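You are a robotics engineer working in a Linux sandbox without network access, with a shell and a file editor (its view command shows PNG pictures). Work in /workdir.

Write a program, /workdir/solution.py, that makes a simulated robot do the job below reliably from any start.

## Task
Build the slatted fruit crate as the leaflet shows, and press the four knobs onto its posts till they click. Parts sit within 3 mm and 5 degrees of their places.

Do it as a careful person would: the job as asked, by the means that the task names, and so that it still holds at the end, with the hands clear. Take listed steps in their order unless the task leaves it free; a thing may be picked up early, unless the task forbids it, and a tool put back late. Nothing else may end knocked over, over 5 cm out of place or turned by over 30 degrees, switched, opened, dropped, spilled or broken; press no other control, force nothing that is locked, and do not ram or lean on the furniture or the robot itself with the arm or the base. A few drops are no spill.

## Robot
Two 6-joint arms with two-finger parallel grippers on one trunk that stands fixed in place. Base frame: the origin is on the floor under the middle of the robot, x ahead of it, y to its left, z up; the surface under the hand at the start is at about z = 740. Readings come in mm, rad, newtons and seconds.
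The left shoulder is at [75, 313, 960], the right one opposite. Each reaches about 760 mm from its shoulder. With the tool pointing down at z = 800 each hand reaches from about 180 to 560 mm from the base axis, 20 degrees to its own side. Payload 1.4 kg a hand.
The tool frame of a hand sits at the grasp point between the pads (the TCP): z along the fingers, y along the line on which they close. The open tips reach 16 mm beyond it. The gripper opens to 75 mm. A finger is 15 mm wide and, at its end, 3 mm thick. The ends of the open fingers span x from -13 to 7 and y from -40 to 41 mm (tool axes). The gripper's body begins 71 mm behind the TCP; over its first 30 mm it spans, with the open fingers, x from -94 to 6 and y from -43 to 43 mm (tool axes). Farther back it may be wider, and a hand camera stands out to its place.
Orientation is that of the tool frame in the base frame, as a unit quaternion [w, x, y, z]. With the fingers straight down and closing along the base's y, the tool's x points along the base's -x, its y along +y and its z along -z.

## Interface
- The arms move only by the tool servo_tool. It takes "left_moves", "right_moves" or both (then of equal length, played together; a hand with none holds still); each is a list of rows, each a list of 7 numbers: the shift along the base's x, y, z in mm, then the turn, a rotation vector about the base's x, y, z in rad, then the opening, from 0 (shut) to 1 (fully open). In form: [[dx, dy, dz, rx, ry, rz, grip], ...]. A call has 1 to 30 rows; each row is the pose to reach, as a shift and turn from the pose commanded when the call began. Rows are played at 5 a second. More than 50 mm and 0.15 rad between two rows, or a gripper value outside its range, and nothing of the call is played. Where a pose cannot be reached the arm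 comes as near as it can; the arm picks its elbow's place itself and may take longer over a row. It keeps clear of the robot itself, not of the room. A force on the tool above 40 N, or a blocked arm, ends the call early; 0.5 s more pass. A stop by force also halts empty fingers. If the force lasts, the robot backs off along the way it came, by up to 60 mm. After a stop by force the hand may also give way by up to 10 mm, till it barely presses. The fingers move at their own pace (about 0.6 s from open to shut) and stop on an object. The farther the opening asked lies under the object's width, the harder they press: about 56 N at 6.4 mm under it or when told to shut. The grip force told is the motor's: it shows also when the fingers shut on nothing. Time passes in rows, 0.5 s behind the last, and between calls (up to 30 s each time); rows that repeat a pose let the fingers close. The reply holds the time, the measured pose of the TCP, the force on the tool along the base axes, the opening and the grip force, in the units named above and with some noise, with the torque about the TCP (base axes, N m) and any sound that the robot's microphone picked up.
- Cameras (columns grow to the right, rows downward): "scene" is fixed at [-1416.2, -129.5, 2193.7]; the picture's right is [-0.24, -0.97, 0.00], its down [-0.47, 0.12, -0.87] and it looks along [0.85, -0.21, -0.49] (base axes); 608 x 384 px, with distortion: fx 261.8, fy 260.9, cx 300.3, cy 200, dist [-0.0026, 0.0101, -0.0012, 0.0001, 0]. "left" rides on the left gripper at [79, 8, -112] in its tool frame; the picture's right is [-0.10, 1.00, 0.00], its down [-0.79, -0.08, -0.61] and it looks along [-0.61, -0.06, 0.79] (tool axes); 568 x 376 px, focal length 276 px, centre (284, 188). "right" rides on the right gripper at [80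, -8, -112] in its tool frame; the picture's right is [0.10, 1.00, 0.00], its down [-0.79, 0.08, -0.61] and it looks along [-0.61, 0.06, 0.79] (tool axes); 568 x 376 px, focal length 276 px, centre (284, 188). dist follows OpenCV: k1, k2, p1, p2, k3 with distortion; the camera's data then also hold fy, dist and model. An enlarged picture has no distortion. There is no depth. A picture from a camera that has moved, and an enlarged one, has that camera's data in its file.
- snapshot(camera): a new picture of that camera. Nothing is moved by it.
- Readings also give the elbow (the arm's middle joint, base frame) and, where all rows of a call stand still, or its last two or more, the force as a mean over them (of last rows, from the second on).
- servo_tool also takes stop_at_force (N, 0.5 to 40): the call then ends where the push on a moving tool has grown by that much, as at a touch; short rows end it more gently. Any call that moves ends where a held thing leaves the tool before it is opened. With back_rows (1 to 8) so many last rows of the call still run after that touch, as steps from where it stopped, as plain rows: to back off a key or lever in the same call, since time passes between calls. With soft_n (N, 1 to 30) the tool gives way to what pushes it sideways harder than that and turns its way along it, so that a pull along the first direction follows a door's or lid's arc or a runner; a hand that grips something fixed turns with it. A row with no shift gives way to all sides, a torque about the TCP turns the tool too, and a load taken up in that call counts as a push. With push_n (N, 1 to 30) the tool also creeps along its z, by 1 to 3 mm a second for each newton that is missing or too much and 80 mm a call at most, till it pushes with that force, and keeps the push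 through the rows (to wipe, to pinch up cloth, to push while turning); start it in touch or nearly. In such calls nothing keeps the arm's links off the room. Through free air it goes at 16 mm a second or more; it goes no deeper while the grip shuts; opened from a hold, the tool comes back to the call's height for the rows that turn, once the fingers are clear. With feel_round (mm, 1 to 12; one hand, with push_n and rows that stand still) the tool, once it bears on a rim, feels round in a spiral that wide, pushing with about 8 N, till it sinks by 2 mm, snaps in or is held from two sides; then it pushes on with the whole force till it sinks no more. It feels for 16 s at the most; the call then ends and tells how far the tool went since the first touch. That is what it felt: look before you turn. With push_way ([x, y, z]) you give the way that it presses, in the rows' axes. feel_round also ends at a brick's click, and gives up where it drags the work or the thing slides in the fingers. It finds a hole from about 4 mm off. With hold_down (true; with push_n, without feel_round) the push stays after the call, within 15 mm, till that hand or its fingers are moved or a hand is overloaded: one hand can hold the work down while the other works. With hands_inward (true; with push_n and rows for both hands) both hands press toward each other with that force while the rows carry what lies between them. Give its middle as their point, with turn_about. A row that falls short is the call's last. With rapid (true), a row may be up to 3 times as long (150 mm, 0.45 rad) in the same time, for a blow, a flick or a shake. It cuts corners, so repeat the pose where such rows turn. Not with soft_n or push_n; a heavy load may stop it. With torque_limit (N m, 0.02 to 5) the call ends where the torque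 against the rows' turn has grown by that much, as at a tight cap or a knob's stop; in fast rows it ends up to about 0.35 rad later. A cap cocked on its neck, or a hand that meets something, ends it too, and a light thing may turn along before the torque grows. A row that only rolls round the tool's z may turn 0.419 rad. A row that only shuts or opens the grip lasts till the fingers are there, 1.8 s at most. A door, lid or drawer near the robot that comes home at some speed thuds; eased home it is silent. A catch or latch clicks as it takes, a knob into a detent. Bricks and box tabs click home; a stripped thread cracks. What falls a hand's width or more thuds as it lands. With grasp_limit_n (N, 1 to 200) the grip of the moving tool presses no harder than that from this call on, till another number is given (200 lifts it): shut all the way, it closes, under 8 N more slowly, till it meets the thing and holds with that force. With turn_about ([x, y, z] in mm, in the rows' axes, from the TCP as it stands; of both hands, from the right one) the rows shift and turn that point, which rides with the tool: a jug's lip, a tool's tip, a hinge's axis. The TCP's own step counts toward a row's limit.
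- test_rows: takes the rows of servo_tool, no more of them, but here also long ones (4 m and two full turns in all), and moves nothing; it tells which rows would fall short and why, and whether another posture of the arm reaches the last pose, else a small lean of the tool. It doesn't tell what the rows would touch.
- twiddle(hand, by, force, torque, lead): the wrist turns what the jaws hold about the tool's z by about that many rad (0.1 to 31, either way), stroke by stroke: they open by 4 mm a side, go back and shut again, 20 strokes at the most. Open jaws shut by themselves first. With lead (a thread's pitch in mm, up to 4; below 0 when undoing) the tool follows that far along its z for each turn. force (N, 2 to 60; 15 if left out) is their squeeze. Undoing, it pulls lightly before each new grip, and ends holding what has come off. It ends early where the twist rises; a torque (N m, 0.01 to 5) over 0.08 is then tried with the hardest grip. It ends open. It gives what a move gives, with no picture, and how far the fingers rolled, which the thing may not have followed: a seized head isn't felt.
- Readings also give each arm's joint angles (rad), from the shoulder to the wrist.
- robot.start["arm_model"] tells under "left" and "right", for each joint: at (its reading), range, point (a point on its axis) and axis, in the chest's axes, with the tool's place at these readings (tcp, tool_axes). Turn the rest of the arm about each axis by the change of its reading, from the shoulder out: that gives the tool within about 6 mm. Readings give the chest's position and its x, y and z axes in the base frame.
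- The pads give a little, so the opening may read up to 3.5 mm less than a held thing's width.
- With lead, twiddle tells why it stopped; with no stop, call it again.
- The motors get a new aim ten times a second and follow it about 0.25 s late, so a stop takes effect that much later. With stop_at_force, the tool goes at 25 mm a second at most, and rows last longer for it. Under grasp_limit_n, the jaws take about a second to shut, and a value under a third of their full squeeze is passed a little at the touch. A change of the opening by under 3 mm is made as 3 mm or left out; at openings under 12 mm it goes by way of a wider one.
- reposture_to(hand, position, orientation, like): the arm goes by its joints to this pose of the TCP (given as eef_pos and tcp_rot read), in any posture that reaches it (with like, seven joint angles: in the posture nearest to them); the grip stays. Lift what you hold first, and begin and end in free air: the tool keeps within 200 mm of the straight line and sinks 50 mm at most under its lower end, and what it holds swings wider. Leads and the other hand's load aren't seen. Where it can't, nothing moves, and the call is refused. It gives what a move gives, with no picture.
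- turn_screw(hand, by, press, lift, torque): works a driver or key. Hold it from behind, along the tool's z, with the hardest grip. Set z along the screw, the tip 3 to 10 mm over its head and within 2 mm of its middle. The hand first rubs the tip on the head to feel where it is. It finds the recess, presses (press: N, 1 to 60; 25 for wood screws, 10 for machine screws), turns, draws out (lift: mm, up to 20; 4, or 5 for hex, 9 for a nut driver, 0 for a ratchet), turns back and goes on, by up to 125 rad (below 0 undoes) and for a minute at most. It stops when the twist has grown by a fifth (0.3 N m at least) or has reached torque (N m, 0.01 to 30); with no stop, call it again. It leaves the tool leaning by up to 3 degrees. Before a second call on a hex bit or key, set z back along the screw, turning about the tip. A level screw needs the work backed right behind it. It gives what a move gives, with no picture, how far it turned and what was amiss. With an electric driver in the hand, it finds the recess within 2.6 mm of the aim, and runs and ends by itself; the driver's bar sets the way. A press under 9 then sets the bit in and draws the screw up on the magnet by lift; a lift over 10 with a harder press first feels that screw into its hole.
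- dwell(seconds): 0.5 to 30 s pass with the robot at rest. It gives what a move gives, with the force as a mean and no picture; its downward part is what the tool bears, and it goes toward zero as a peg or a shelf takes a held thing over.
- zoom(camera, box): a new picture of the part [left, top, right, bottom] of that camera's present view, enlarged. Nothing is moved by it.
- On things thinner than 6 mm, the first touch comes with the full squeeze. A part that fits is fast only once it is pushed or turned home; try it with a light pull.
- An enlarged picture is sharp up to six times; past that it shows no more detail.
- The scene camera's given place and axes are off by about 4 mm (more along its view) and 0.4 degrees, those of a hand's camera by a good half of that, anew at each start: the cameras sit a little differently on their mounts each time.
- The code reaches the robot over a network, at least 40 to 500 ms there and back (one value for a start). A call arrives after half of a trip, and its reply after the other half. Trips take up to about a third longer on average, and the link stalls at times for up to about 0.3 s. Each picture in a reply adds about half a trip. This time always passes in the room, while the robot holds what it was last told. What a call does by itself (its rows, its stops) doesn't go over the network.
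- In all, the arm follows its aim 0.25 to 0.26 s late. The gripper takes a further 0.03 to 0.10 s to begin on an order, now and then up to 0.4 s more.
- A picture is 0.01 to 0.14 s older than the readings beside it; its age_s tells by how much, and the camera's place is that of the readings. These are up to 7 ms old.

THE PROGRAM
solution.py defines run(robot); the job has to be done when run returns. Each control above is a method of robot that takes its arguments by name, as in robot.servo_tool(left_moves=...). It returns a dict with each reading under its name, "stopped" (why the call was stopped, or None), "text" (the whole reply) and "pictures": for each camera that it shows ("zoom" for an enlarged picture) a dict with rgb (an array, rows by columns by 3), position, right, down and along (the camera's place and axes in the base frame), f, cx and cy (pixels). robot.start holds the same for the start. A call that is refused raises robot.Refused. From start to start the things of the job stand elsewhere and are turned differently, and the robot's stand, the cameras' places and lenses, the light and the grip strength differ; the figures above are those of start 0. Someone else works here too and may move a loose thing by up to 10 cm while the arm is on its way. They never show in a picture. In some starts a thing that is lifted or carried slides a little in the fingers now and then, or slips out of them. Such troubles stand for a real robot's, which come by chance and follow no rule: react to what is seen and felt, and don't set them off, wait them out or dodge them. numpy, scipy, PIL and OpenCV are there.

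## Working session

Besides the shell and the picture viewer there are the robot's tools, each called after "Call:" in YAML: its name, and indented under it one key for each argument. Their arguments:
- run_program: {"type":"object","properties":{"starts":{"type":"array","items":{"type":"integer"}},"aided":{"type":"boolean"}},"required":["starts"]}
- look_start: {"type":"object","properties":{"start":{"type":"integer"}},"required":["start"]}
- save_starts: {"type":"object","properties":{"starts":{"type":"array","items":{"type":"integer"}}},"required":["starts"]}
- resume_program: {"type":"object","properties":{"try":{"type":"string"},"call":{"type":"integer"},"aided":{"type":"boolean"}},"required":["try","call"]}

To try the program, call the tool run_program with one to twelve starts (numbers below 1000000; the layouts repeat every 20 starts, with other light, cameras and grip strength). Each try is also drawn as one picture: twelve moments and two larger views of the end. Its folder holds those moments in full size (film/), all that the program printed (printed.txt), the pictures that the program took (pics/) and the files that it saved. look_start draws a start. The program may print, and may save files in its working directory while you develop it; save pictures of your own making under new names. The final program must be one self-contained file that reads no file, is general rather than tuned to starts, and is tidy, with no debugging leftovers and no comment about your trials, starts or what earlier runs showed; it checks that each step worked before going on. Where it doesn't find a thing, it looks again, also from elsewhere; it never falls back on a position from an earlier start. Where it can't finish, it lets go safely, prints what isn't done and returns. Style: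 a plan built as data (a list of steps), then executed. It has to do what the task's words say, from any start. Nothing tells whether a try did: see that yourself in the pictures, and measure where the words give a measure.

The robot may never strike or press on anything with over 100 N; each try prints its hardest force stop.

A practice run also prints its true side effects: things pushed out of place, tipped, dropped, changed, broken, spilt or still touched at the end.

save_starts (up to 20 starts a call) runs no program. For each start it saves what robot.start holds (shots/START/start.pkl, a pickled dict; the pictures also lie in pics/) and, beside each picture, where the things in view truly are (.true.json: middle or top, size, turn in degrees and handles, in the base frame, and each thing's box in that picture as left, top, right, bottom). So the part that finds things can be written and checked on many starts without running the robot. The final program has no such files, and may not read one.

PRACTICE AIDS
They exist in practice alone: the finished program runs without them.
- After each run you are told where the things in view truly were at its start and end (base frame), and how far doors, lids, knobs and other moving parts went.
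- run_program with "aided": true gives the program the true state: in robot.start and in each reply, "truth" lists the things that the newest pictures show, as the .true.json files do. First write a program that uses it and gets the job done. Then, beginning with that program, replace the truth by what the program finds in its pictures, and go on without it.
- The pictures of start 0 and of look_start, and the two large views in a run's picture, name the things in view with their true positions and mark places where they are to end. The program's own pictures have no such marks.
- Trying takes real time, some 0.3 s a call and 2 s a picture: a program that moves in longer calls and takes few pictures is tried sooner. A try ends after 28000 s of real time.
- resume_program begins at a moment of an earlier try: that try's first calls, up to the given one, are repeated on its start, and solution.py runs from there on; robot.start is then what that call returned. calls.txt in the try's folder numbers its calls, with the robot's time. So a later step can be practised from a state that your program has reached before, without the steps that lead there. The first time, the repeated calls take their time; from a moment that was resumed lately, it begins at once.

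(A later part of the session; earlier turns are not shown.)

```bash
cd /workdir; cat src/a_geometry.py src/b_picture.py
```

```text
"""Builds the slatted fruit crate and presses the four knobs onto its posts.

The arms' readings are too coarse to thread a slat onto two posts, so every
step is guided by the hand cameras: a 3D model of all parts is fitted to the
edges in each picture, and one Kalman filter keeps the parts' poses together
with the arms' errors. The job is a list of steps (PLAN) that Builder executes.
Lengths are in mm and angles in rad; poses are 4 x 4 matrices.
"""
import functools
import itertools
from collections import namedtuple

import cv2
import numpy as np

HANDS = ("left", "right")
TABLE_Z = 740.0
SLAT_WIDTH, SLAT_HEIGHT = 24.0, 18.0
HOLE_RADIUS, HOLE_INSET = 6.0, 15.0
SLAT_LENGTH = {"short": 190.0, "long": 260.0}
POST_X, POST_Y = 115.0, 80.0
POST_RADIUS, POST_TOP = 5.0, 139.0
RUNNER_HEIGHT = 15.0
KNOB_RADIUS, KNOB_HEIGHT, KNOB_DEPTH = 12.0, 24.0, 14.5
BACKGROUND, WOOD, BROWN, RED, GREEN, BLACK = range(6)
UP = np.array([0.0, 0.0, 1.0])


# ---------------------------------------------------------------- geometry

def rot(vector):
    return cv2.Rodrigues(np.asarray(vector, float))[0]


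def rotvec(matrix):
    return cv2.Rodrigues(np.ascontiguousarray(matrix[:3, :3]))[0].ravel()


def frame(position=(0, 0, 0), rotation=np.eye(3)):
    pose = np.eye(4)
    pose[:3, :3], pose[:3, 3] = rotation, position
    return pose


def flat(x, y, z, yaw):
    """A level pose, or many of them."""
    x, y, z, yaw = np.broadcast_arrays(x, y, z, yaw)
    cos, sin, zero = np.cos(yaw), np.sin(yaw), np.zeros(yaw.shape)
    rows = [cos, -sin, zero, x, sin, cos, zero, y, zero, zero, zero + 1, z, zero, zero, zero, zero + 1]
    return np.stack(rows, axis=-1).reshape(*yaw.shape, 4, 4)


def pitched(angle):
    return frame(rotation=rot((0, angle, 0)))


def grid(*axes):
    return np.stack(np.meshgrid(*axes, indexing="ij"), axis=-1).reshape(-1, len(axes)).astype(float)


def inv(pose):
    return frame(-pose[:3, :3].T @ pose[:3, 3], pose[:3, :3].T)


def apply(pose, points):
    """Points taken through a pose, or through each of many poses."""
    shift = pose[:3, 3] if pose.ndim == 2 else pose[..., None, :3, 3]
    return np.asarray(points, float) @ np.swapaxes(pose[..., :3, :3], -1, -2) + shift


def yaw_of(pose):
    return np.arctan2(pose[..., 1, 0], pose[..., 0, 0])


def heading_of(pose):
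    """The yaw of a pose that may be pitched by any angle."""
    return np.arctan2(-pose[..., 0, 1], pose[..., 1, 1])


def wrap(angle, period=2 * np.pi):
    return (angle + period / 2) % period - period / 2


def norm(vectors):
    return np.linalg.norm(vectors, axis=-1)


def unit(vectors):
    return vectors / (norm(vectors)[..., None] + 1e-12)


def difference(goal, pose):
    """The shift and the turn, in base axes, that take pose to goal."""
    return np.r_[goal[:3, 3] - pose[:3, 3], rotvec(goal[:3, :3] @ pose[:3, :3].T)]


def separation(first, second, lever=0.0):
    """How far apart two poses are; a turn counts as the arc that it makes at this lever."""
    return norm(difference(first, second) * np.repeat([1, lever], 3))


def displaced(pose, step):
    return frame(pose[:3, 3] + step[:3], rot(step[3:]) @ pose[:3, :3])


def raised(pose, height):
    return frame(UP * height) @ pose


def line(start, goal, step, turn=0.11):
    """Poses along the straight way to goal, at most step and turn apart."""
    way = difference(goal, start)
    count = int(max(norm(way[:3]) / step, norm(way[3:]) / turn)) + 1
    return [displaced(start, way * k / count) for k in range(1, count + 1)]


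def twists(axes, centre):
    """Twists (6 x 6) of shifts along three axes and of turns about them at centre."""
    return np.block([[axes, np.cross(centre, axes.T).T], [np.zeros((3, 3)), axes]])


def tool_down(heading, tilt=0.0):
    """Fingers down, camera looking toward heading, tips swung that way by tilt."""
    return rot(UP * heading) @ rot((0, -tilt, 0)) @ np.diag([-1.0, 1.0, -1.0])


class Solid:
    """A convex solid through stacked polygons, with sample points on its edges."""

    def __init__(self, rings, colour, spacing=3.0):
        rings = np.asarray(rings, float)
        self.colour = colour
        self.corners = rings.reshape(-1, 3)
        self.centre = self.corners.mean(0)
        self.radius = norm(self.corners - self.centre).max()
        bands, n = len(rings) - 1, rings.shape[1]
        ahead = np.roll(rings, -1, axis=1)
        sides = unit(np.cross(ahead[:-1] - rings[:-1], rings[1:] - rings[:-1]))
        self.normals = np.vstack([sides.reshape(-1, 3), -UP, UP])
        self.offsets = (self.normals @ self.corners.T).max(1)
        edges = []
        for k, i in itertools.product(range(bands + 1), range(n)):
            below = (k - 1) * n + i if k else bands * n
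            above = k * n + i if k < bands else bands * n + 1
            edges.append((rings[k, i], ahead[k, i], below, above))
            if k < bands:
                edges.append((rings[k, i], rings[k + 1, i], k * n + (i - 1) % n, k * n + i))
        points, steps, faces = [], [], []
        for a, b, *pair in edges:
            count = max(1, round(norm(b - a) / spacing))
            points += [a + (b - a) * (j + 0.5) / count for j in range(count)]
            steps += [(b - a) / count] * count
            faces += [pair] * count
        self.points, self.steps, self.faces = np.array(points), np.array(steps), np.array(faces)
        self.sharp = (self.normals[self.faces[:, 0]] * self.normals[self.faces[:, 1]]).sum(1) < 0.3

    def hit(self, origin, rays):
        """How far each unit ray goes before it enters the solid (inf if it misses), and by which face."""
        distance, face = np.full(len(rays), np.inf), np.zeros(len(rays), int)
        to_centre = self.centre - origin
        near = np.flatnonzero(to_centre @ to_centre - (rays @ to_centre) ** 2 < self.radius ** 2)
        slope = rays[near] @ self.normals.T
        t = (self.offsets - self.normals @ origin) / np.where(np.abs(slope) < 1e-9, 1e-9, slope)
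        entries = np.where(slope < 0, t, -np.inf)
        enter, leave = entries.max(1), np.where(slope < 0, np.inf, t).min(1)
        distance[near] = np.where((enter < leave) & (enter > 0), enter, np.inf)
        face[near] = entries.argmax(1)
        return distance, face

    def clearance(self, points):
        """A lower bound of the points' distances from the solid; negative inside."""
        return (points @ self.normals.T - self.offsets).max(-1)


def rectangle(x0, x1, y0, y1, z):
    return [(x0, y0, z), (x1, y0, z), (x1, y1, z), (x0, y1, z)]


def circle(x, y, z, radius, n=20):
    angles = np.arange(n) * 2 * np.pi / n
    return np.c_[x + radius * np.cos(angles), y + radius * np.sin(angles), np.full(n, z)]


def box(x, y, length, width, z0, z1, colour):
    outline = (x - length / 2, x + length / 2, y - width / 2, y + width / 2)
    return Solid([rectangle(*outline, z0), rectangle(*outline, z1)], colour)


def turned(x, y, profile, colour):
    return Solid([circle(x, y, z, radius) for z, radius in profile], colour)


POSTS = [(i * POST_X, j * POST_Y) for i, j in ((1, 1), (1, -1), (-1, -1), (-1, 1))]


def crate_solids():
    """The crate floor; its origin lies on the table and its x runs along the runners."""
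    runners = [box(0, j * POST_Y, 260, 24, 0, RUNNER_HEIGHT, WOOD) for j in (-1, 1)]
    boards = [box(i * 50.0, 0, 39.6, 183.6, RUNNER_HEIGHT, RUNNER_HEIGHT + 6, WOOD) for i in (-1.5, -0.5, 0.5, 1.5)]
    gaps = [box(0, 0, 150, 182, RUNNER_HEIGHT, RUNNER_HEIGHT + 5.5, BLACK)]
    profile = [(RUNNER_HEIGHT, POST_RADIUS), (POST_TOP - 6, POST_RADIUS), (POST_TOP, 3.0)]
    return runners + boards + gaps + [turned(x, y, profile, BROWN) for x, y in POSTS]


def knob_solids():
    half = KNOB_HEIGHT / 2
    return [turned(0, 0, [(-half, KNOB_RADIUS), (half - 3, KNOB_RADIUS), (half, KNOB_RADIUS - 3)], BROWN)]


@functools.lru_cache(None)
def gripper_solids(opening):
    """Rail and fingers in the tool frame."""
    solids = [box(-43.5, 0, 101, 88, -101, -64, BLACK)]
    sections = [(-66, -94, 29.0), (-48, -62, 23.0), (-18, -26, 9.0), (16, -5, 3.0)]
    for side, pair in itertools.product((-1, 1), zip(sections, sections[1:])):
        rings = [rectangle(back, 7, *sorted((side * opening / 2, side * (opening / 2 + thick))), z)
                 for z, back, thick in pair]
        solids.append(Solid(rings, BLACK, spacing=8.0))
    return solids


WRIST = turned(-44, 0, [(-250, 55.0), (-195, 68.0), (-140, 68.0), (-101, 34.0)], BLACK)
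CAMERA = [box(79, 0, 44, 50, -136, -94, BLACK), box(20, 0, 100, 30, -134, -114, BLACK)]


# A knob stands, is upside down, or lies on its side in one of many directions.
STANCES = np.array([np.eye(4), pitched(np.pi), *flat(0, 0, 0, np.arange(24) * np.pi / 12) @ pitched(np.pi / 2)])
CERTAIN = 150.0  # the largest lead of one stance's odds over another's


def unlike_stances(pose):
    return STANCES[:, :3, 2] @ pose[:3, 2] < 0.8


class Part:
    """A part. Its pose (None while unknown) is relative to its parent: the table (None), an arm or the crate.

    It has a seat once it is known to sit in its place on the crate.
    """

    def __init__(self, kind, colour):
        self.kind, self.colour = kind, colour
        self.parent = self.pose = self.last_pose = self.slot = None
        self.seat = None
        self.rims = np.zeros((0, 2, 3))
        if kind == "crate":
            self.solids, self.size = crate_solids(), np.array([260.0, 184.0, POST_TOP])
        elif kind == "knob":
            self.solids, self.size = knob_solids(), np.full(3, KNOB_HEIGHT)
            self.odds = -CERTAIN * unlike_stances(np.eye(4))
        else:
            self.size = np.array([SLAT_LENGTH[kind], SLAT_WIDTH, SLAT_HEIGHT])
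            self.solids = [box(0, 0, *self.size[:2], -SLAT_HEIGHT / 2, SLAT_HEIGHT / 2, colour)]
            self.holes = np.array([(i * (self.size[0] / 2 - HOLE_INSET), 0, 0) for i in (-1, 1)])
            rims = [circle(x, 0, z * SLAT_HEIGHT / 2, HOLE_RADIUS, 16)[::z]
                    for x in self.holes[:, 0] for z in (-1, 1)]
            self.rims = np.vstack([np.stack([r, (np.roll(r, -1, 0) - np.roll(r, 1, 0)) / 2], 1) for r in rims])
        points = np.vstack([p for solid in self.solids for p in (solid.corners, solid.points)])
        self.cloud = points[np.unique(points // 4, axis=0, return_index=True)[1]]

    def __repr__(self):
        name = {WOOD: "plain ", RED: "red ", GREEN: "green "}.get(self.colour)
        return f"{self.kind} {name}slat" if self.kind in SLAT_LENGTH else self.kind


# ---------------------------------------------------------------- pictures

# log(R/G), log(B/G) and log brightness of each colour's lit face, relative to the table
SHADES = np.array([(0, 0, -0.2), (0.25, -0.44, 0.15), (0.42, -0.40, -0.4),
                   (1.15, -0.18, -0.45), (-0.75, -0.53, -0.7), (0, 0, -1.2)])


def lookup(image, pixels):
    """Bilinear samples of an image at pixels (rows x columns x 2)."""
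    return cv2.remap(image, (pixels - 0.5).astype(np.float32), None, cv2.INTER_LINEAR,
                     borderMode=cv2.BORDER_REPLICATE)


class Picture:
    """A hand camera's picture, with its colours measured against the grey of the table."""

    def __init__(self, data, grey=None):
        self.f, self.centre = data["f"], np.array([data["cx"], data["cy"]])
        self.read_pose = frame(data["position"], rot(rotvec(np.array([data[k] for k in ("right", "down", "along")]).T)))
        rgb = data["rgb"]
        if data.get("dist") is not None:
            lens = np.array([[self.f, 0, data["cx"]], [0, data.get("fy", self.f), data["cy"]], [0, 0, 1]])
            ideal = np.array([[self.f, 0, data["cx"]], [0, self.f, data["cy"]], [0, 0, 1]])
            rgb = cv2.undistort(rgb, lens, np.array(data["dist"], float), None, ideal)
        self.size = np.array(rgb.shape[1::-1])
        self.rgb = cv2.GaussianBlur(rgb.astype(np.float32), (0, 0), 0.6)
        logs = np.log(self.rgb + 8)
        shades = np.dstack([logs[..., 0] - logs[..., 1], logs[..., 2] - logs[..., 1], logs.mean(2)])
        if grey is None:
            table = (norm(shades[..., :2]) < 0.22) & (shades[..., 2] > 4.3) & (shades[..., 2] < 5.15)
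            grey = np.median(shades[table], axis=0) if table.sum() > 500 else np.array([0, 0, 4.8])
        self.grey = grey
        self.shades = (shades - grey).astype(np.float32)
        red, blue, _ = cv2.split(cv2.GaussianBlur(self.shades, (0, 0), 0.7))
        is_red = np.clip((red - 0.55) / 0.25, 0, 1)
        is_green = np.clip((-red - blue - 0.35) / 0.4, 0, 1) * (red < -0.1) * (blue < -0.05)
        is_wood = np.clip((-blue - 0.16) / 0.14, 0, 1) * (red > 0.03) * (1 - is_red)
        none = np.zeros_like(red)
        self.maps = np.stack([none, is_wood, is_wood, is_red, is_green, none])

    def project(self, points):
        """Pixels of points given in the camera's frame."""
        return self.f * points[..., :2] / np.maximum(points[..., 2:], 1.0) + self.centre

    def rays(self, pixels):
        slopes = (np.asarray(pixels, float) - self.centre) / self.f
        return unit(np.concatenate([slopes, np.ones_like(slopes[..., :1])], axis=-1))

    def contains(self, pixels, margin=0):
        return ((pixels >= margin) & (pixels < self.size - margin)).all(-1)

    def cover(self, solids, pose, margin):
        """Mask of solids whose frame has the given pose in the camera's frame, grown by margin pixels."""
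        mask = np.zeros(self.size[::-1], np.uint8)
        for solid in solids:
            points = apply(pose, np.vstack([solid.corners, solid.points]))
            points = points[points[:, 2] > 15]
            if len(points) > 2:
                outline = cv2.convexHull(np.clip(self.project(points), -9000, 9000).astype(np.int32))
                cv2.fillConvexPoly(mask, outline, 1)
        size = 2 * int(margin) + 1
        return cv2.dilate(mask, cv2.getStructuringElement(cv2.MORPH_ELLIPSE, (size, size))).astype(bool)

    def profiles(self, edges, pixels, span):
        """Along each model edge point's normal, in half pixels: the colours, and how like that edge the picture is."""
        line = pixels[:, None] + np.arange(-span - 2, span + 2.1, 0.5)[:, None] * edges.normal[:, None]
        along = (edges.normal[:, ::-1] * (1, -1))[:, None]
        shades, rgb = (sum(lookup(image, line + k * along) for k in (-1, 0, 1)) / 3
                       for image in (self.shades, self.rgb))
        inner, outer = shades[:, :-8], shades[:, 8:]
        expected = edges.outside - edges.inside
        weighted = expected * edges.trust
        contrast = ((outer - inner) * weighted[:, None]).sum(2) / (expected * weighted).sum(1)[:, None]
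        slack = 0.12 + 0.3 * norm(edges.inside[:, :2])
        misfit = norm(inner[..., :2] - edges.inside[:, None, :2]) / slack[:, None]
        return rgb, np.tanh(1.3 * contrast) * np.exp(-0.5 * misfit ** 2)

    def find_edges(self, edges, pixels, reach):
        """For each model edge point, the offset along its normal to the real edge, and how well that matches."""
        span = int(np.ceil(reach.max())) + 2
        rgb, quality = self.profiles(edges, pixels, span)
        offsets = np.arange(-span, span + 0.1, 0.5)
        nearness = np.exp(-0.8 * (offsets / reach[:, None]) ** 2) * (np.abs(offsets) <= reach[:, None])
        best, rows = (quality * nearness).argmax(1), np.arange(len(pixels))

        direction = unit(rgb[rows, best + 8] - rgb[rows, best])
        slope = ((rgb[:, 2:] - rgb[:, :-2]) * direction[:, None]).sum(2)
        window = best[:, None] + np.arange(7)
        peak = np.clip(window[rows, slope[rows[:, None], window].argmax(1)], 1, slope.shape[1] - 2)
        before, top, after = (slope[rows, peak + k] for k in (-1, 0, 1))
        fine = np.clip((after - before) / np.maximum(2 * (2 * top - before - after), 1e-3), -1, 1)
        return -span - 2 + 0.5 * (peak + 1 + fine), np.clip(quality[rows, best], 0, 1) * (top > 1.5)
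```

```bash
cd /workdir; cat src/c_arm.py
```

```text
# ---------------------------------------------------------------- arms

JOINTS = [0, 1, 3, 4, 5, 6]
# An arm's unknown errors: where it stands, its joints' zeros, their sag and
# their present play, and how its camera sits on the gripper.
STAND, ZERO, SAG, PLAY, MOUNT = slice(0, 3), slice(3, 9), slice(9, 15), slice(15, 21), slice(21, 27)
ARM_SIGMA = np.r_[1.0, 1.0, 3.0, [0.012] * 3, [0.035] * 3, [0.004] * 6, [0.004] * 3, [0.012] * 3,
                  [2.5] * 3, [0.004] * 3]
# The robot keeps its hands off itself: these points of a hand stay so far from the core of the bar
# that carries the arms, and the last of them, the camera, so far from the shoulder's housing.
HAND_POINTS = [(-38, 0, 0), (-20, 0, -85), (38, 0, -115), (79, 0, -112)]
BAR_GAPS, SHOULDER_GAP = (88, 88, 88, 44), 98
REACH_MARGIN = 0.1


def cross_matrices(axes):
    return np.cross(np.eye(3), axes[:, None, :])


class Arm:
    """One arm: its kinematics, its last readings and the estimate of its errors."""

    def __init__(self, hand, start):
        self.hand, self.side = hand, 1 if hand == "left" else -1
        model = start["arm_model"][hand]
        chest = frame(start["chest position"], np.array(start["chest axes"]).T)
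        self.home, self.limits = np.array(model["at"])[JOINTS], np.array(model["range"])[JOINTS]
        self.points = apply(chest, np.array(model["point"])[JOINTS])
        self.axes = unit(np.array(model["axis"])[JOINTS] @ chest[:3, :3].T)
        self.crosses = cross_matrices(self.axes)
        self.home_pose = frame(start[hand + "_eef_pos"],
                               rot(rotvec(chest[:3, :3] @ np.array(model["tool_axes"]).T)))
        tool, points, _ = self.chain(np.array([0, 0, 1, 1, 1, 0]) * np.pi / 2)
        self.shoulder = points[0]
        self.bar_core = np.abs(self.shoulder) + (89, 129, -113)
        self.bar_corner = x, y, z = np.abs(self.shoulder) + (104, 144, -54)
        self.bar_top = box(0, 0, 2 * x, 2 * y, z - 1, z, BLACK)
        self.offset, upper, fore, link = np.diff(points[:5], axis=0)
        self.upper, self.fore, self.link = norm(upper), norm(fore), -link[2]
        self.straight_elbow = np.arctan2(fore[2], fore[0])
        self.wrist = apply(inv(tool), (*points[5, :2], points[4, 2]))
        self.mount = inv(self.home_pose) @ Picture(start["pictures"][hand]).read_pose
        self.errors, self.slot = np.zeros(len(ARM_SIGMA)), None
        self.grip, self.load = 1.0, None
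        self.read(start)

    def read(self, reply):
        w, *vector = unit(np.array(reply[self.hand + "_tcp_rot"], float))
        turn = unit(np.array(vector)) * 2 * np.arctan2(norm(vector), w)
        self.read_pose = frame(reply[self.hand + "_eef_pos"], rot(turn))
        self.angles = np.array(reply[self.hand + "_joint angles"])[JOINTS]
        self.opening = round(reply[self.hand + "_opening"])
        self.force = np.array(reply[self.hand + "_wrist_force"])

    def chain(self, angles):
        """The tool's pose and the joints' points and axes at these angles."""
        turn = (angles - self.home)[:, None, None]
        turns = np.eye(3) + np.sin(turn) * self.crosses + (1 - np.cos(turn)) * self.crosses @ self.crosses
        rotation, shift = np.eye(3), np.zeros(3)
        points, axes = np.empty((6, 3)), np.empty((6, 3))
        for i in range(6):
            points[i], axes[i] = rotation @ self.points[i] + shift, rotation @ self.axes[i]
            rotation = rotation @ turns[i]
            shift = points[i] - rotation @ self.points[i]
        return frame(shift, rotation) @ self.home_pose, points, axes

    def placed(self, angles):
        """Where the tool is when the joints truly stand at these angles."""
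        return frame(self.errors[STAND]) @ self.chain(angles)[0]

    def solve(self, poses):
        """Joint angles for tool poses, and their margin (rad) from the limits, a straight elbow and the robot's body."""
        x, y, z, position = np.moveaxis(poses[..., :3, :], -1, 0)
        wrist = position + poses[..., :3, :3] @ self.wrist - self.shoulder - self.errors[STAND]
        outward = unit(wrist * (1, 1, 0))
        pitch = np.arctan2((z * outward).sum(-1), z[..., 2]) % (2 * np.pi)
        out = norm(wrist[..., :2]) - self.offset[0] - self.link * np.sin(pitch)
        up = wrist[..., 2] - self.offset[2] - self.link * np.cos(pitch)
        cosine = (out ** 2 + up ** 2 - self.upper ** 2 - self.fore ** 2) / (2 * self.upper * self.fore)
        bend = np.arccos(np.clip(cosine, -1, 1))
        lean = np.arctan2(out, up) - np.arctan2(self.fore * np.sin(bend), self.upper + self.fore * np.cos(bend))
        elbow = bend + self.straight_elbow
        back = outward * np.cos(pitch)[..., None] - UP * np.sin(pitch)[..., None]
        angles = np.stack([-self.side * np.arctan2(wrist[..., 1], wrist[..., 0]), lean, elbow, pitch - lean - elbow,
                           np.pi / 2 + self.side * np.arcsin(np.clip(np.cross(outward, z)[..., 2], -1, 1)),
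                           self.side * np.arctan2((back * y).sum(-1), (back * x).sum(-1))], axis=-1)
        low, high = self.limits.T + self.errors[ZERO]
        room = np.minimum(angles - low, high - angles).min(-1)
        stretch = bend / 3 - np.maximum(cosine - 1, 0)
        return angles, np.min([room, stretch, REACH_MARGIN + self.body_gap(poses) / 150], axis=0)

    def body_gap(self, poses):
        """How much nearer to the robot's body the hand may come at these tool poses."""
        points = apply(poses, HAND_POINTS) - self.errors[STAND]
        from_bar = norm(np.maximum(np.abs(points) - self.bar_core, 0)) - BAR_GAPS
        camera = points[..., -1, :] - self.shoulder
        from_shoulder = np.hypot(norm(camera[..., :2]), np.maximum(camera[..., 2] - 60, 0)) - SHOULDER_GAP
        return np.minimum(from_bar.min(-1), from_shoulder)

    def load_gap(self, poses):
        """How far the load stays from the shoulders, the upper arms and the bar between them at these tool poses."""
        points = apply(poses @ self.load.pose, self.load.cloud[::9])[..., :2]
        return norm(np.maximum(np.abs(points) - self.bar_corner[:2], 0)).min(-1)

    def moments(self, angles):
        """Each joint's load by gravity, in arbitrary units near 1."""
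        pose, points, axes = self.chain(angles)
        masses = [(2, points[2], 1.0), (3, points[3], 0.8), (6, apply(pose, (-44, 0, -100)), 1.0)]
        return sum(weight * (np.cross(place - points, -UP) * axes).sum(1) * (np.arange(6) < last)
                   for last, place, weight in masses) / np.array([1, 800, 400, 150, 100, 100])

    def joint_errors(self, angles):
        return self.errors[ZERO] + self.errors[SAG] * self.moments(angles) + self.errors[PLAY]

    def correction(self, angles):
        """Takes a pose that is read at these angles to where it truly is."""
        return self.placed(angles + self.joint_errors(angles)) @ inv(self.chain(angles)[0])

    def tool(self):
        return self.correction(self.angles) @ self.read_pose

    def as_read(self, pose):
        """What the readings will say when the tool truly is at pose."""
        angles = self.solve(pose)[0]
        return inv(self.correction(angles - self.joint_errors(angles))) @ pose

    def camera_in_tool(self):
        return displaced(self.mount, self.errors[MOUNT])

    def camera(self):
        return self.tool() @ self.camera_in_tool()

    def jacobian(self, of_camera):
        """Twists of the tool, or of its camera, per unit of each error."""
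        _, points, axes = self.chain(self.angles)
        joints = np.vstack([np.cross(points, axes).T, axes.T])
        mount = twists(self.tool()[:3, :3], self.camera()[:3, 3]) * of_camera
        return np.hstack([np.eye(6, 3), joints, joints * self.moments(self.angles), joints, mount])
```

```bash
cd /workdir; cat src/d_world.py
```

```text
# ---------------------------------------------------------------- the model of the table

FAR = 30.0  # clearances are told up to this
CLOSE_RANGE = 300.0  # up to this distance a camera tells the details of a part
GRAZE = 2.0  # fingertips may come this much nearer to the table than to parts
CONTOUR, CREASE, RIM = range(3)
Edges = namedtuple("Edges", "owner point normal inside outside trust colour outline weight")
Sight = namedtuple("Sight", "arm picture blind parts")
Support = namedtuple("Support", "length share")
UNSEEN = Support(0, 0)


def resting(shift, turn):
    """Uncertainty of a part that lies flat."""
    return np.array([shift, shift, 0.05, 2e-4, 2e-4, turn])


def lying(part, pose, shift):
    """Uncertainty of a part that has been found or left on the table or on other parts."""
    sigma = resting(shift, shift / 100 if part.kind != "knob" else 0.15 if abs(pose[2, 2]) < 0.5 else 1e-3)
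    if pose[2, 3] > TABLE_Z + 13:
        sigma[2:5] = 5.0, 0.08, 0.08
    return sigma


def in_hand(shift, turn):
    """Uncertainty of a part between the pads, which leave it free only in their plane."""
    return np.array([shift, 0.05 * shift, shift, 0.08 * turn, turn, 0.08 * turn])


def perched(part):
    """Uncertainty of a part that may have caught anywhere on its posts."""
    return np.array([2.0, 2.0, 25.0, 0.1, 0.1, 1e-3 if part.kind == "knob" else 0.04])


class World:
    """Kalman filter over the arms' errors and the parts' poses, fed by edges in pictures."""

    def __init__(self, arms, stock):
        self.arms, self.stock = arms, stock
        sigma = []
        for thing in arms + stock:
            own = ARM_SIGMA if thing in arms else np.ones(6)
            thing.slot = len(sigma) + np.arange(len(own))
            sigma.extend(own)
        self.cov = np.diag(np.square(sigma))
        # The model's axes turn with the right arm's first joint, whose error thus passes to the left arm.
        left, right = (arm.slot[[STAND.start, ZERO.start]] for arm in arms)
        self.cov[left, left], self.cov[right, right] = np.square([(6.0, 0.016), (0.5, 0.001)])

    @property
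    def parts(self):
        """The parts whose place is known."""
        return [p for p in self.stock if p.pose is not None and (p.parent not in self.stock or p.parent.pose is not None)]

    def put(self, part, parent, pose, sigma):
        part.parent, part.pose = parent, pose
        self.cov[part.slot], self.cov[:, part.slot] = 0, 0
        self.loosen(part, sigma)

    def put_as_seen(self, part, pose, arm, sigma):
        """Puts a part on the table where a camera has seen it, so that it shares that camera's error."""
        self.put(part, None, pose, sigma)
        twist, eye = self.jacobian(arm, of_camera=True), arm.camera()[:3, 3]
        ends = []
        for point in apply(pose, [(-50, 0, 0), (50, 0, 0)]):
            motion = twist[:3] + np.cross(twist[3:].T, point).T
            ends.append(motion - np.outer((point - eye) / (point - eye)[2], motion[2]))
        mix = np.eye(len(self.cov))
        mix[part.slot[:2]] += (ends[0] + ends[1])[:2] / 2
        mix[part.slot[5]] += np.cross(UP, pose[:3, 0]) @ (ends[1] - ends[0]) / 100
        self.cov = mix @ self.cov @ mix.T

    def forget(self, part):
        part.last_pose, part.parent, part.pose = self.pose(part), None, None

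    def on(self, parent):
        return [part for part in self.parts if part.parent is parent]

    def loosen(self, part, sigma):
        self.cov[part.slot, part.slot] += np.square(sigma)

    def arm_moved(self, arm, travel):
        """A joint that has turned sits anew in its play."""
        kept = np.exp(-np.abs(travel) / 0.05 - norm(travel) / 0.5)
        index = arm.slot[PLAY]
        arm.errors[PLAY] *= kept
        self.cov[index] *= kept[:, None]
        self.cov[:, index] *= kept
        self.cov[index, index] += ARM_SIGMA[PLAY] ** 2 * (1.01 - kept ** 2)

    def parent_pose(self, part):
        if part.parent is None:
            return np.eye(4)
        return part.parent.tool() if part.parent in self.arms else self.pose(part.parent)

    def pose(self, part):
        return self.parent_pose(part) @ part.pose

    def jacobian(self, thing, of_camera=False):
        """Twists of a part, a tool or a camera per unit of each unknown."""
        result = np.zeros((6, len(self.cov)))
        if thing in self.arms:
            result[:, thing.slot] = thing.jacobian(of_camera)
        elif thing is not None:
            result = self.jacobian(thing.parent)
            result[:, thing.slot] = twists(self.parent_pose(thing)[:3, :3], self.pose(thing)[:3, 3])
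        return result

    def shift(self, step):
        for arm in self.arms:
            arm.errors = arm.errors + step[arm.slot]
        for part in self.parts:
            part.pose = displaced(part.pose, step[part.slot])

    def save(self):
        return self.cov.copy(), [arm.errors.copy() for arm in self.arms], [(p, p.pose) for p in self.stock]

    def restore(self, saved):
        cov, errors, poses = saved
        self.cov = cov.copy()
        for arm, values in zip(self.arms, errors):
            arm.errors = values.copy()
        for part, pose in poses:
            part.pose = pose

    def is_taken(self, point):
        return any(solid.clearance(apply(inv(self.pose(part)), point)) < 10 for part in self.parts for solid in part.solids)

    def clearances(self, tools, opening, load=None, ignore=(), planned=()):
        """For each tool pose, how far the hand and its load stay from the known and the planned parts.

        The load and the planned parts are pairs of a part and its pose.
        """
        bodies = [(solid, np.eye(4)) for solid in gripper_solids(opening) + CAMERA + [WRIST]]
        if load:
            bodies += [(solid, load[1]) for solid in load[0].solids]
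        corners = np.vstack([apply(pose, solid.corners) for solid, pose in bodies])
        others = [(p, self.pose(p)) for p in self.parts if p not in ignore and p.parent not in self.arms]
        others += planned
        cloud = np.vstack([apply(pose, p.cloud) for p, pose in others] + [np.zeros((0, 3))])
        obstacles = [(solid, inv(pose), apply(pose, solid.centre)) for p, pose in others for solid in p.solids]
        result = []
        for tool in tools:
            tips = apply(tool, corners)
            nearest = min(FAR, tips[:, 2].min() - TABLE_Z + GRAZE)
            around = cloud[((cloud > tips.min(0) - FAR) & (cloud < tips.max(0) + FAR)).all(1)]
            for solid, pose in bodies if len(around) else ():
                nearest = min(nearest, solid.clearance(apply(inv(tool @ pose), around)).min())
            low = tips[tips[:, 2] < TABLE_Z + POST_TOP + FAR]
            for solid, into, centre in obstacles if len(low) else ():
                if norm(centre - tool[:3, 3]) < solid.radius + 220:
                    nearest = min(nearest, solid.clearance(apply(into, low)).min())
            result.append(nearest)
        return np.array(result)

    # -- what a camera should see

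    def cast(self, camera, rays):
        """For rays in the camera's frame: distance, part number, colour and shade of what they meet."""
        distance, owner = np.full(len(rays), 1e4), np.full(len(rays), -1)
        colour, lit = np.zeros(len(rays), int), np.ones(len(rays))
        for number, part in enumerate(self.parts):
            pose = self.pose(part)
            view = inv(pose) @ camera
            local = rays @ view[:3, :3].T
            for solid in part.solids:
                reach, face = solid.hit(view[:3, 3], local)
                nearer = reach < distance
                distance[nearer], owner[nearer], colour[nearer] = reach[nearer], number, solid.colour
                lit[nearer] = solid.normals[face[nearer]] @ pose[2, :3]
        for part in self.on(self.stock[0]):
            at = apply(inv(self.pose(part)) @ camera, rays * distance[:, None])
            beneath = (np.abs(at[:, :2]) < part.size[:2] / 2 + 3).all(1) & (at[:, 2] < -part.size[2] / 2 - 2)
            lit[beneath & (owner >= 0)] = 0
        return distance, owner, colour, SHADES[colour] - 0.4 * (1 - lit)[:, None] * UP

    def blind(self, arm, picture):
        """Masks of what the robot hides: of all parts, and of the part in the hand."""
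        scale = picture.f / 276
        tool, own = inv(arm.camera_in_tool()), gripper_solids(arm.opening)
        hidden = picture.cover(own, tool, 8 * scale)
        other = self.arms[1 - self.arms.index(arm)]
        hidden |= picture.cover(gripper_solids(other.opening) + [WRIST], inv(arm.camera()) @ other.tool(), 14 * scale)
        bar = picture.cover([arm.bar_top], inv(arm.camera()), 5 * scale)
        return hidden | bar, picture.cover(own[:1], tool, 2 * scale) | bar

    def explained(self, camera, picture, parts=None):
        """Mask of the parts whose place is known, or of some of them."""
        mask = np.zeros(picture.size[::-1], bool)
        for part in self.parts if parts is None else parts:
            mask |= picture.cover(part.solids, inv(camera) @ self.pose(part), 2)
        return mask

    def facing_edges(self, part, eye):
        """A part's edge points as seen from eye: points, steps along the edge, steps inward, colour and kind."""
        groups = []
        for solid in (s for s in part.solids if s.colour != BLACK):
            facing = (solid.normals @ eye > solid.offsets)[solid.faces]
            for kind, show in (CONTOUR, facing[:, 0] != facing[:, 1]), (CREASE, facing.all(1) & solid.sharp):
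                points = solid.points[show]
                groups.append((points, solid.steps[show], 0.02 * (solid.centre - points), solid.colour, kind))
        if len(part.rims) and not isinstance(part.parent, Part):
            show = (eye[2] - part.rims[:, 0, 2]) * np.sign(part.rims[:, 0, 2]) > 0.25 * norm(eye)
            points, steps = part.rims[show, 0], part.rims[show, 1]
            groups.append((points, steps, 0.1 * (points * (1, 1, 0) - part.holes[(points[:, 0] > 0) * 1]), part.colour, RIM))
        points, steps, inward, colours, kinds = zip(*groups)
        counts = [len(group) for group in points]
        return np.vstack(points), np.vstack(steps), np.vstack(inward), np.repeat(colours, counts), np.repeat(kinds, counts)

    def edges(self, sight):
        """The parts' edge points that a picture should show, with the shades on their two sides."""
        arm, picture, blind, parts = sight
        camera, found = arm.camera(), []
        for part in parts:
            number, view = self.parts.index(part), inv(camera) @ self.pose(part)
            points, steps, inward, colour, kind = self.facing_edges(part, inv(view)[:3, 3])
            at = apply(view, points)
            pixels = picture.project(at)
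            step, inward = (picture.project(apply(view, points + way)) - pixels for way in (steps, inward))
            normal = unit(step[:, ::-1] * (1, -1))
            normal *= np.where((normal * inward).sum(1) > 0, -1, 1)[:, None]
            stride = np.maximum(1, (3.5 // np.maximum(norm(step), 0.3)).astype(int))
            keep = (at[:, 2] > 30) & picture.contains(pixels, 4) & (np.arange(len(points)) % stride == 0)
            keep[keep] = ~blind[part.parent is arm][tuple(pixels[keep].astype(int).T[::-1])]
            found.append([column[keep] for column in (np.full(len(at), number), points, at, normal, colour, kind,
                                                      norm(step) * stride)])
        owner, point, at, normal, colour, kind, length = (np.concatenate(column) for column in zip(*found))
        pixels, depth, n = picture.project(at), norm(at), len(owner)
        probes = np.vstack([pixels - 1.5 * normal, pixels + 1.5 * normal])
        distance, met, met_colour, shade = self.cast(camera, picture.rays(probes))
        inside, outside, beyond = shade[:n], shade[n:], met_colour[n:]
        keep = (met[:n] == owner) & (met_colour[:n] == colour) & (np.abs(distance[:n] - depth) < 0.05 * depth)
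        keep &= distance[n:] > 0.96 * depth
        alike = (beyond == colour) & (kind == CONTOUR)
        outside[alike] -= 0.45 * UP
        outside[kind == RIM] -= 0.8 * UP
        trust = np.where((beyond == BACKGROUND)[:, None], (1, 1, 0.0), (1, 1, 0.4))
        if arm.load is not None:
            fingers = picture.cover(gripper_solids(arm.opening)[1:], inv(arm.camera_in_tool()), 2)
            by_finger = fingers[tuple(probes[n:].astype(int).T[::-1])]
            outside[by_finger], trust[by_finger], alike[by_finger] = SHADES[BLACK], (1, 1, 0.1), False
            keep &= ~by_finger | (arm.load.kind != "knob")
        keep &= (((outside - inside) ** 2 * trust).sum(1) > 0.02) & (~alike | (distance[n:] > depth + 6))
        outline = np.maximum(beyond, WOOD + (beyond > 0) * 1) != np.maximum(colour, BROWN)
        weight = np.minimum(length / 10, 1.0) * np.where(beyond == colour, 0.7, 1.0)
        return Edges(*(c[keep] for c in (owner, point, normal, inside, outside, trust, colour, outline, weight)))

    def linearise(self, arm, picture, edges):
        """The edge points' pixels and depths, and how the pixels move per unit of each unknown."""
        camera, own = arm.camera(), self.jacobian(arm, of_camera=True)
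        at, motion = np.zeros((len(edges.owner), 3)), np.zeros((len(edges.owner), 3, len(self.cov)))
        for number in np.unique(edges.owner):
            part, rows = self.parts[number], edges.owner == number
            points = apply(self.pose(part), edges.point[rows])
            twist = self.jacobian(part) - own
            at[rows] = apply(inv(camera), points)
            motion[rows] = camera[:3, :3].T @ (twist[:3] - cross_matrices(points) @ twist[3:])
        slopes = at[:, :2, None] / at[:, 2:, None]
        return picture.project(at), at[:, 2], (motion[:, :2] - slopes * motion[:, 2:]) * picture.f / at[:, 2:, None]

    # -- fitting

    def _search(self, motion, score):
        """A random search, from coarse to fine, for the change of the unknowns whose pixel shifts score best."""
        root = np.linalg.cholesky(self.cov)
        variances, mixes = np.linalg.eigh(root.T @ motion.T @ motion @ root / len(motion))
        count = np.clip((variances > 0.5).sum(), 1, 8)
        spreads, changes = np.sqrt(variances[-count:]), root @ mixes[:, -count:]
        modes, random = (motion @ changes).T, np.random.default_rng(0)
        trials = np.vstack([np.zeros(count), 1.3 * random.normal(size=(3000, count))])
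        for blur in (4.0, 4.0, 2.5, 2.5, 1.5):
            elite = trials[np.argsort((trials ** 2).sum(1) - score(trials @ modes, blur))[:30]]
            steps = np.minimum(0.6, 0.45 * blur / spreads) * random.normal(size=(1000, count))
            trials = np.vstack([elite, elite[random.integers(30, size=1000)] + steps])
        return changes @ elite[0]

    def _guesses(self, sight):
        """Starting points for a fit: no change, the best match of all edges, and that of the coloured areas."""
        arm, picture, blind, _ = sight
        edges, guesses = self.edges(sight), [np.zeros(len(self.cov))]
        if len(edges.owner) < 20:
            return guesses
        pixels, _, motion = self.linearise(arm, picture, edges)
        across = (motion * edges.normal[:, :, None]).sum(1)
        span, seen = 24, (~blind[0]).astype(np.float32)
        likeness = np.maximum(picture.profiles(edges, pixels, span)[1], 0) ** 2 * edges.weight[:, None]
        some = np.arange(len(pixels))[::1 + len(pixels) // 700]
        outline = np.flatnonzero(edges.outline)[::1 + edges.outline.sum() // 400]

        def edge_score(shifts, blur):
            smooth = cv2.GaussianBlur(likeness[some], (31, 1), 2 * blur - 2)
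            return smooth[np.arange(len(some)), np.clip(2 * (shifts + span) + 0.5, 0, 4 * span).astype(int)].sum(1)

        def area_score(shifts, blur):
            maps = np.stack([cv2.GaussianBlur(m * seen, (0, 0), blur) for m in picture.maps])
            maps /= cv2.GaussianBlur(seen, (0, 0), blur) + 0.02
            moved, step = pixels[outline] + shifts.reshape(len(shifts), -1, 2), blur * edges.normal[outline]
            inner, outer = (np.clip(moved + sign * step, 0, picture.size - 1).astype(int).T for sign in (-1, 1))
            colour = edges.colour[outline, None]
            return (maps[colour, inner[1], inner[0]] - maps[colour, outer[1], outer[0]]).sum(0)

        found = [self._search(across[some], edge_score)]
        if len(outline) >= 20:
            found.append(self._search(motion[outline].reshape(-1, len(self.cov)), area_score))
        for guess in found:
            if all(np.percentile(np.abs(across @ (guess - other)), 90) > 1.5 for other in guesses):
                guesses.append(guess)
        return guesses

    def _refine(self, sight, moved):
        """Fits the model's edges to the real ones from a guess. Gives a score and each part's support."""
        arm, picture, prior = sight.arm, sight.picture, np.linalg.inv(self.cov)
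        self.shift(moved)
        for limit in (5.0, 4.0, 3.0, 2.0):
            edges = self.edges(sight)
            if len(edges.owner) < 10:
                self.shift(-moved)
                return -np.inf, {}
            pixels, depth, motion = self.linearise(arm, picture, edges)
            rows = (motion * edges.normal[:, :, None]).sum(1)
            reach = np.clip(1.5 + 2.5 * np.sqrt((rows @ self.cov * rows).sum(1)), 2.0, limit)
            offset, quality = picture.find_edges(edges, pixels, reach)
            noise = np.hypot(0.35, 0.15 * picture.f / depth)
            step = np.zeros(len(prior))
            for width in (1.0, 0.6, 0.4, 0.3):
                inlier = 1 / (1 + ((offset - rows @ step) / np.maximum(1.6 * noise, width * reach)) ** 2) ** 2
                weight = edges.weight * inlier * np.clip(2.5 * quality - 0.5, 0, 1) / noise ** 2
                information = prior + rows.T * weight @ rows
                step = np.linalg.solve(information, rows.T @ (weight * offset) - prior @ moved)
            self.shift(step)
            moved = moved + step
        cov = np.linalg.inv(information)
        self.cov = (cov + cov.T) / 2
        good = (quality > 0.3) & (np.abs(offset - rows @ step) < 2.5 * noise + 0.3)
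        length = edges.weight * 10 * depth / picture.f * np.where(edges.outline, 1.0, 0.4)
        self.traces.append((edges, pixels + (rows @ step)[:, None] * edges.normal, offset - rows @ step, quality, good))  # DEV
        support = {}
        for number in np.unique(edges.owner):
            part, own = self.parts[number], edges.owner == number
            zones = [own]
            if part.kind in SLAT_LENGTH and part.parent is None:
                across = own & (np.abs(edges.point[:, 1]) < SLAT_WIDTH / 2 - 0.5)
                ends = [across & (way * edges.point[:, 0] > 0) for way in (-1, 1)]
                zones += [end for end in ends if length[end].sum() > 30 and depth[end].mean() < CLOSE_RANGE]
            support[part] = Support(length[own].sum(), min(np.average(good[z], weights=length[z]) for z in zones))
        return edges.weight @ (good * quality - 0.3) - 0.15 * moved @ prior @ moved, support

    def fit(self, arm, picture, only=()):
        """Fits the model to a picture. Gives each part's visible edge length and the share of it that was found.

        A picture that has been used before must count only for the parts that were found since.
        """
        parts = [part for part in self.parts if not only or part in only or part.parent in only]
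        if not parts:
            return {}
        self.traces = []  # DEV
        sight, before, results = Sight(arm, picture, self.blind(arm, picture), parts), self.save(), []
        for guess in self._guesses(sight):
            self.restore(before)
            results.append((*self._refine(sight, guess), self.save()))
        _, support, after = max(results, key=lambda result: result[0])
        self.scores = np.array([r[0] for r in results]); self.trace = self.traces[min(self.scores.argmax(), len(self.traces) - 1)] if self.traces else None  # DEV
        self.restore(after)
        return support

    def fit_fingertips(self, arm, pictures):
        """Finds how the camera sits on the gripper from where the open fingertips are in its pictures.

        Later fits are left no freedom to move the fingertips from there.
        """
        light = np.minimum(np.max([p.shades[..., 2] + 2 * norm(p.shades[..., :2]) for p in pictures], axis=0), 0.1)
        tips = grid([7.0], [-39.4, 39.4], [11.0])

        def expected(errors):
            return pictures[0].project(apply(inv(displaced(arm.mount, errors)), tips))

        found = []
        for corner in expected(np.zeros(6)).astype(int) - (22, 20):
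            window = light[corner[1]:corner[1] + 48, corner[0]:corner[0] + 44]
            labels = cv2.connectedComponents((window < np.percentile(window[-12:], 20) / 2).astype(np.uint8))[1]
            finger = np.bincount(labels[-1], labels[-1] > 0).argmax()
            found.append(np.argwhere(labels == finger)[:60].mean(0)[::-1] + 0.5 + corner)
        now = expected(arm.errors[MOUNT])
        rows = np.zeros((4, len(self.cov)))
        for index, step in zip(arm.slot[MOUNT], 1e-4 * np.eye(6)):
            rows[:, index] = (expected(arm.errors[MOUNT] + step) - now).ravel() / 1e-4
        miss, shared = (found - now).ravel(), rows @ self.cov
        spread, firm = (shared @ rows.T + noise ** 2 * np.eye(4) for noise in (0.8, 0.05))
        self.tipdev = np.array(found).ravel().round(1), miss.round(1), round(miss @ np.linalg.solve(spread, miss), 1)  # DEV
        if miss @ np.linalg.solve(spread, miss) > 25:
            return False
        self.shift(shared.T @ np.linalg.solve(spread, miss))
        self.cov -= shared.T @ np.linalg.solve(firm, shared)
        return True
```

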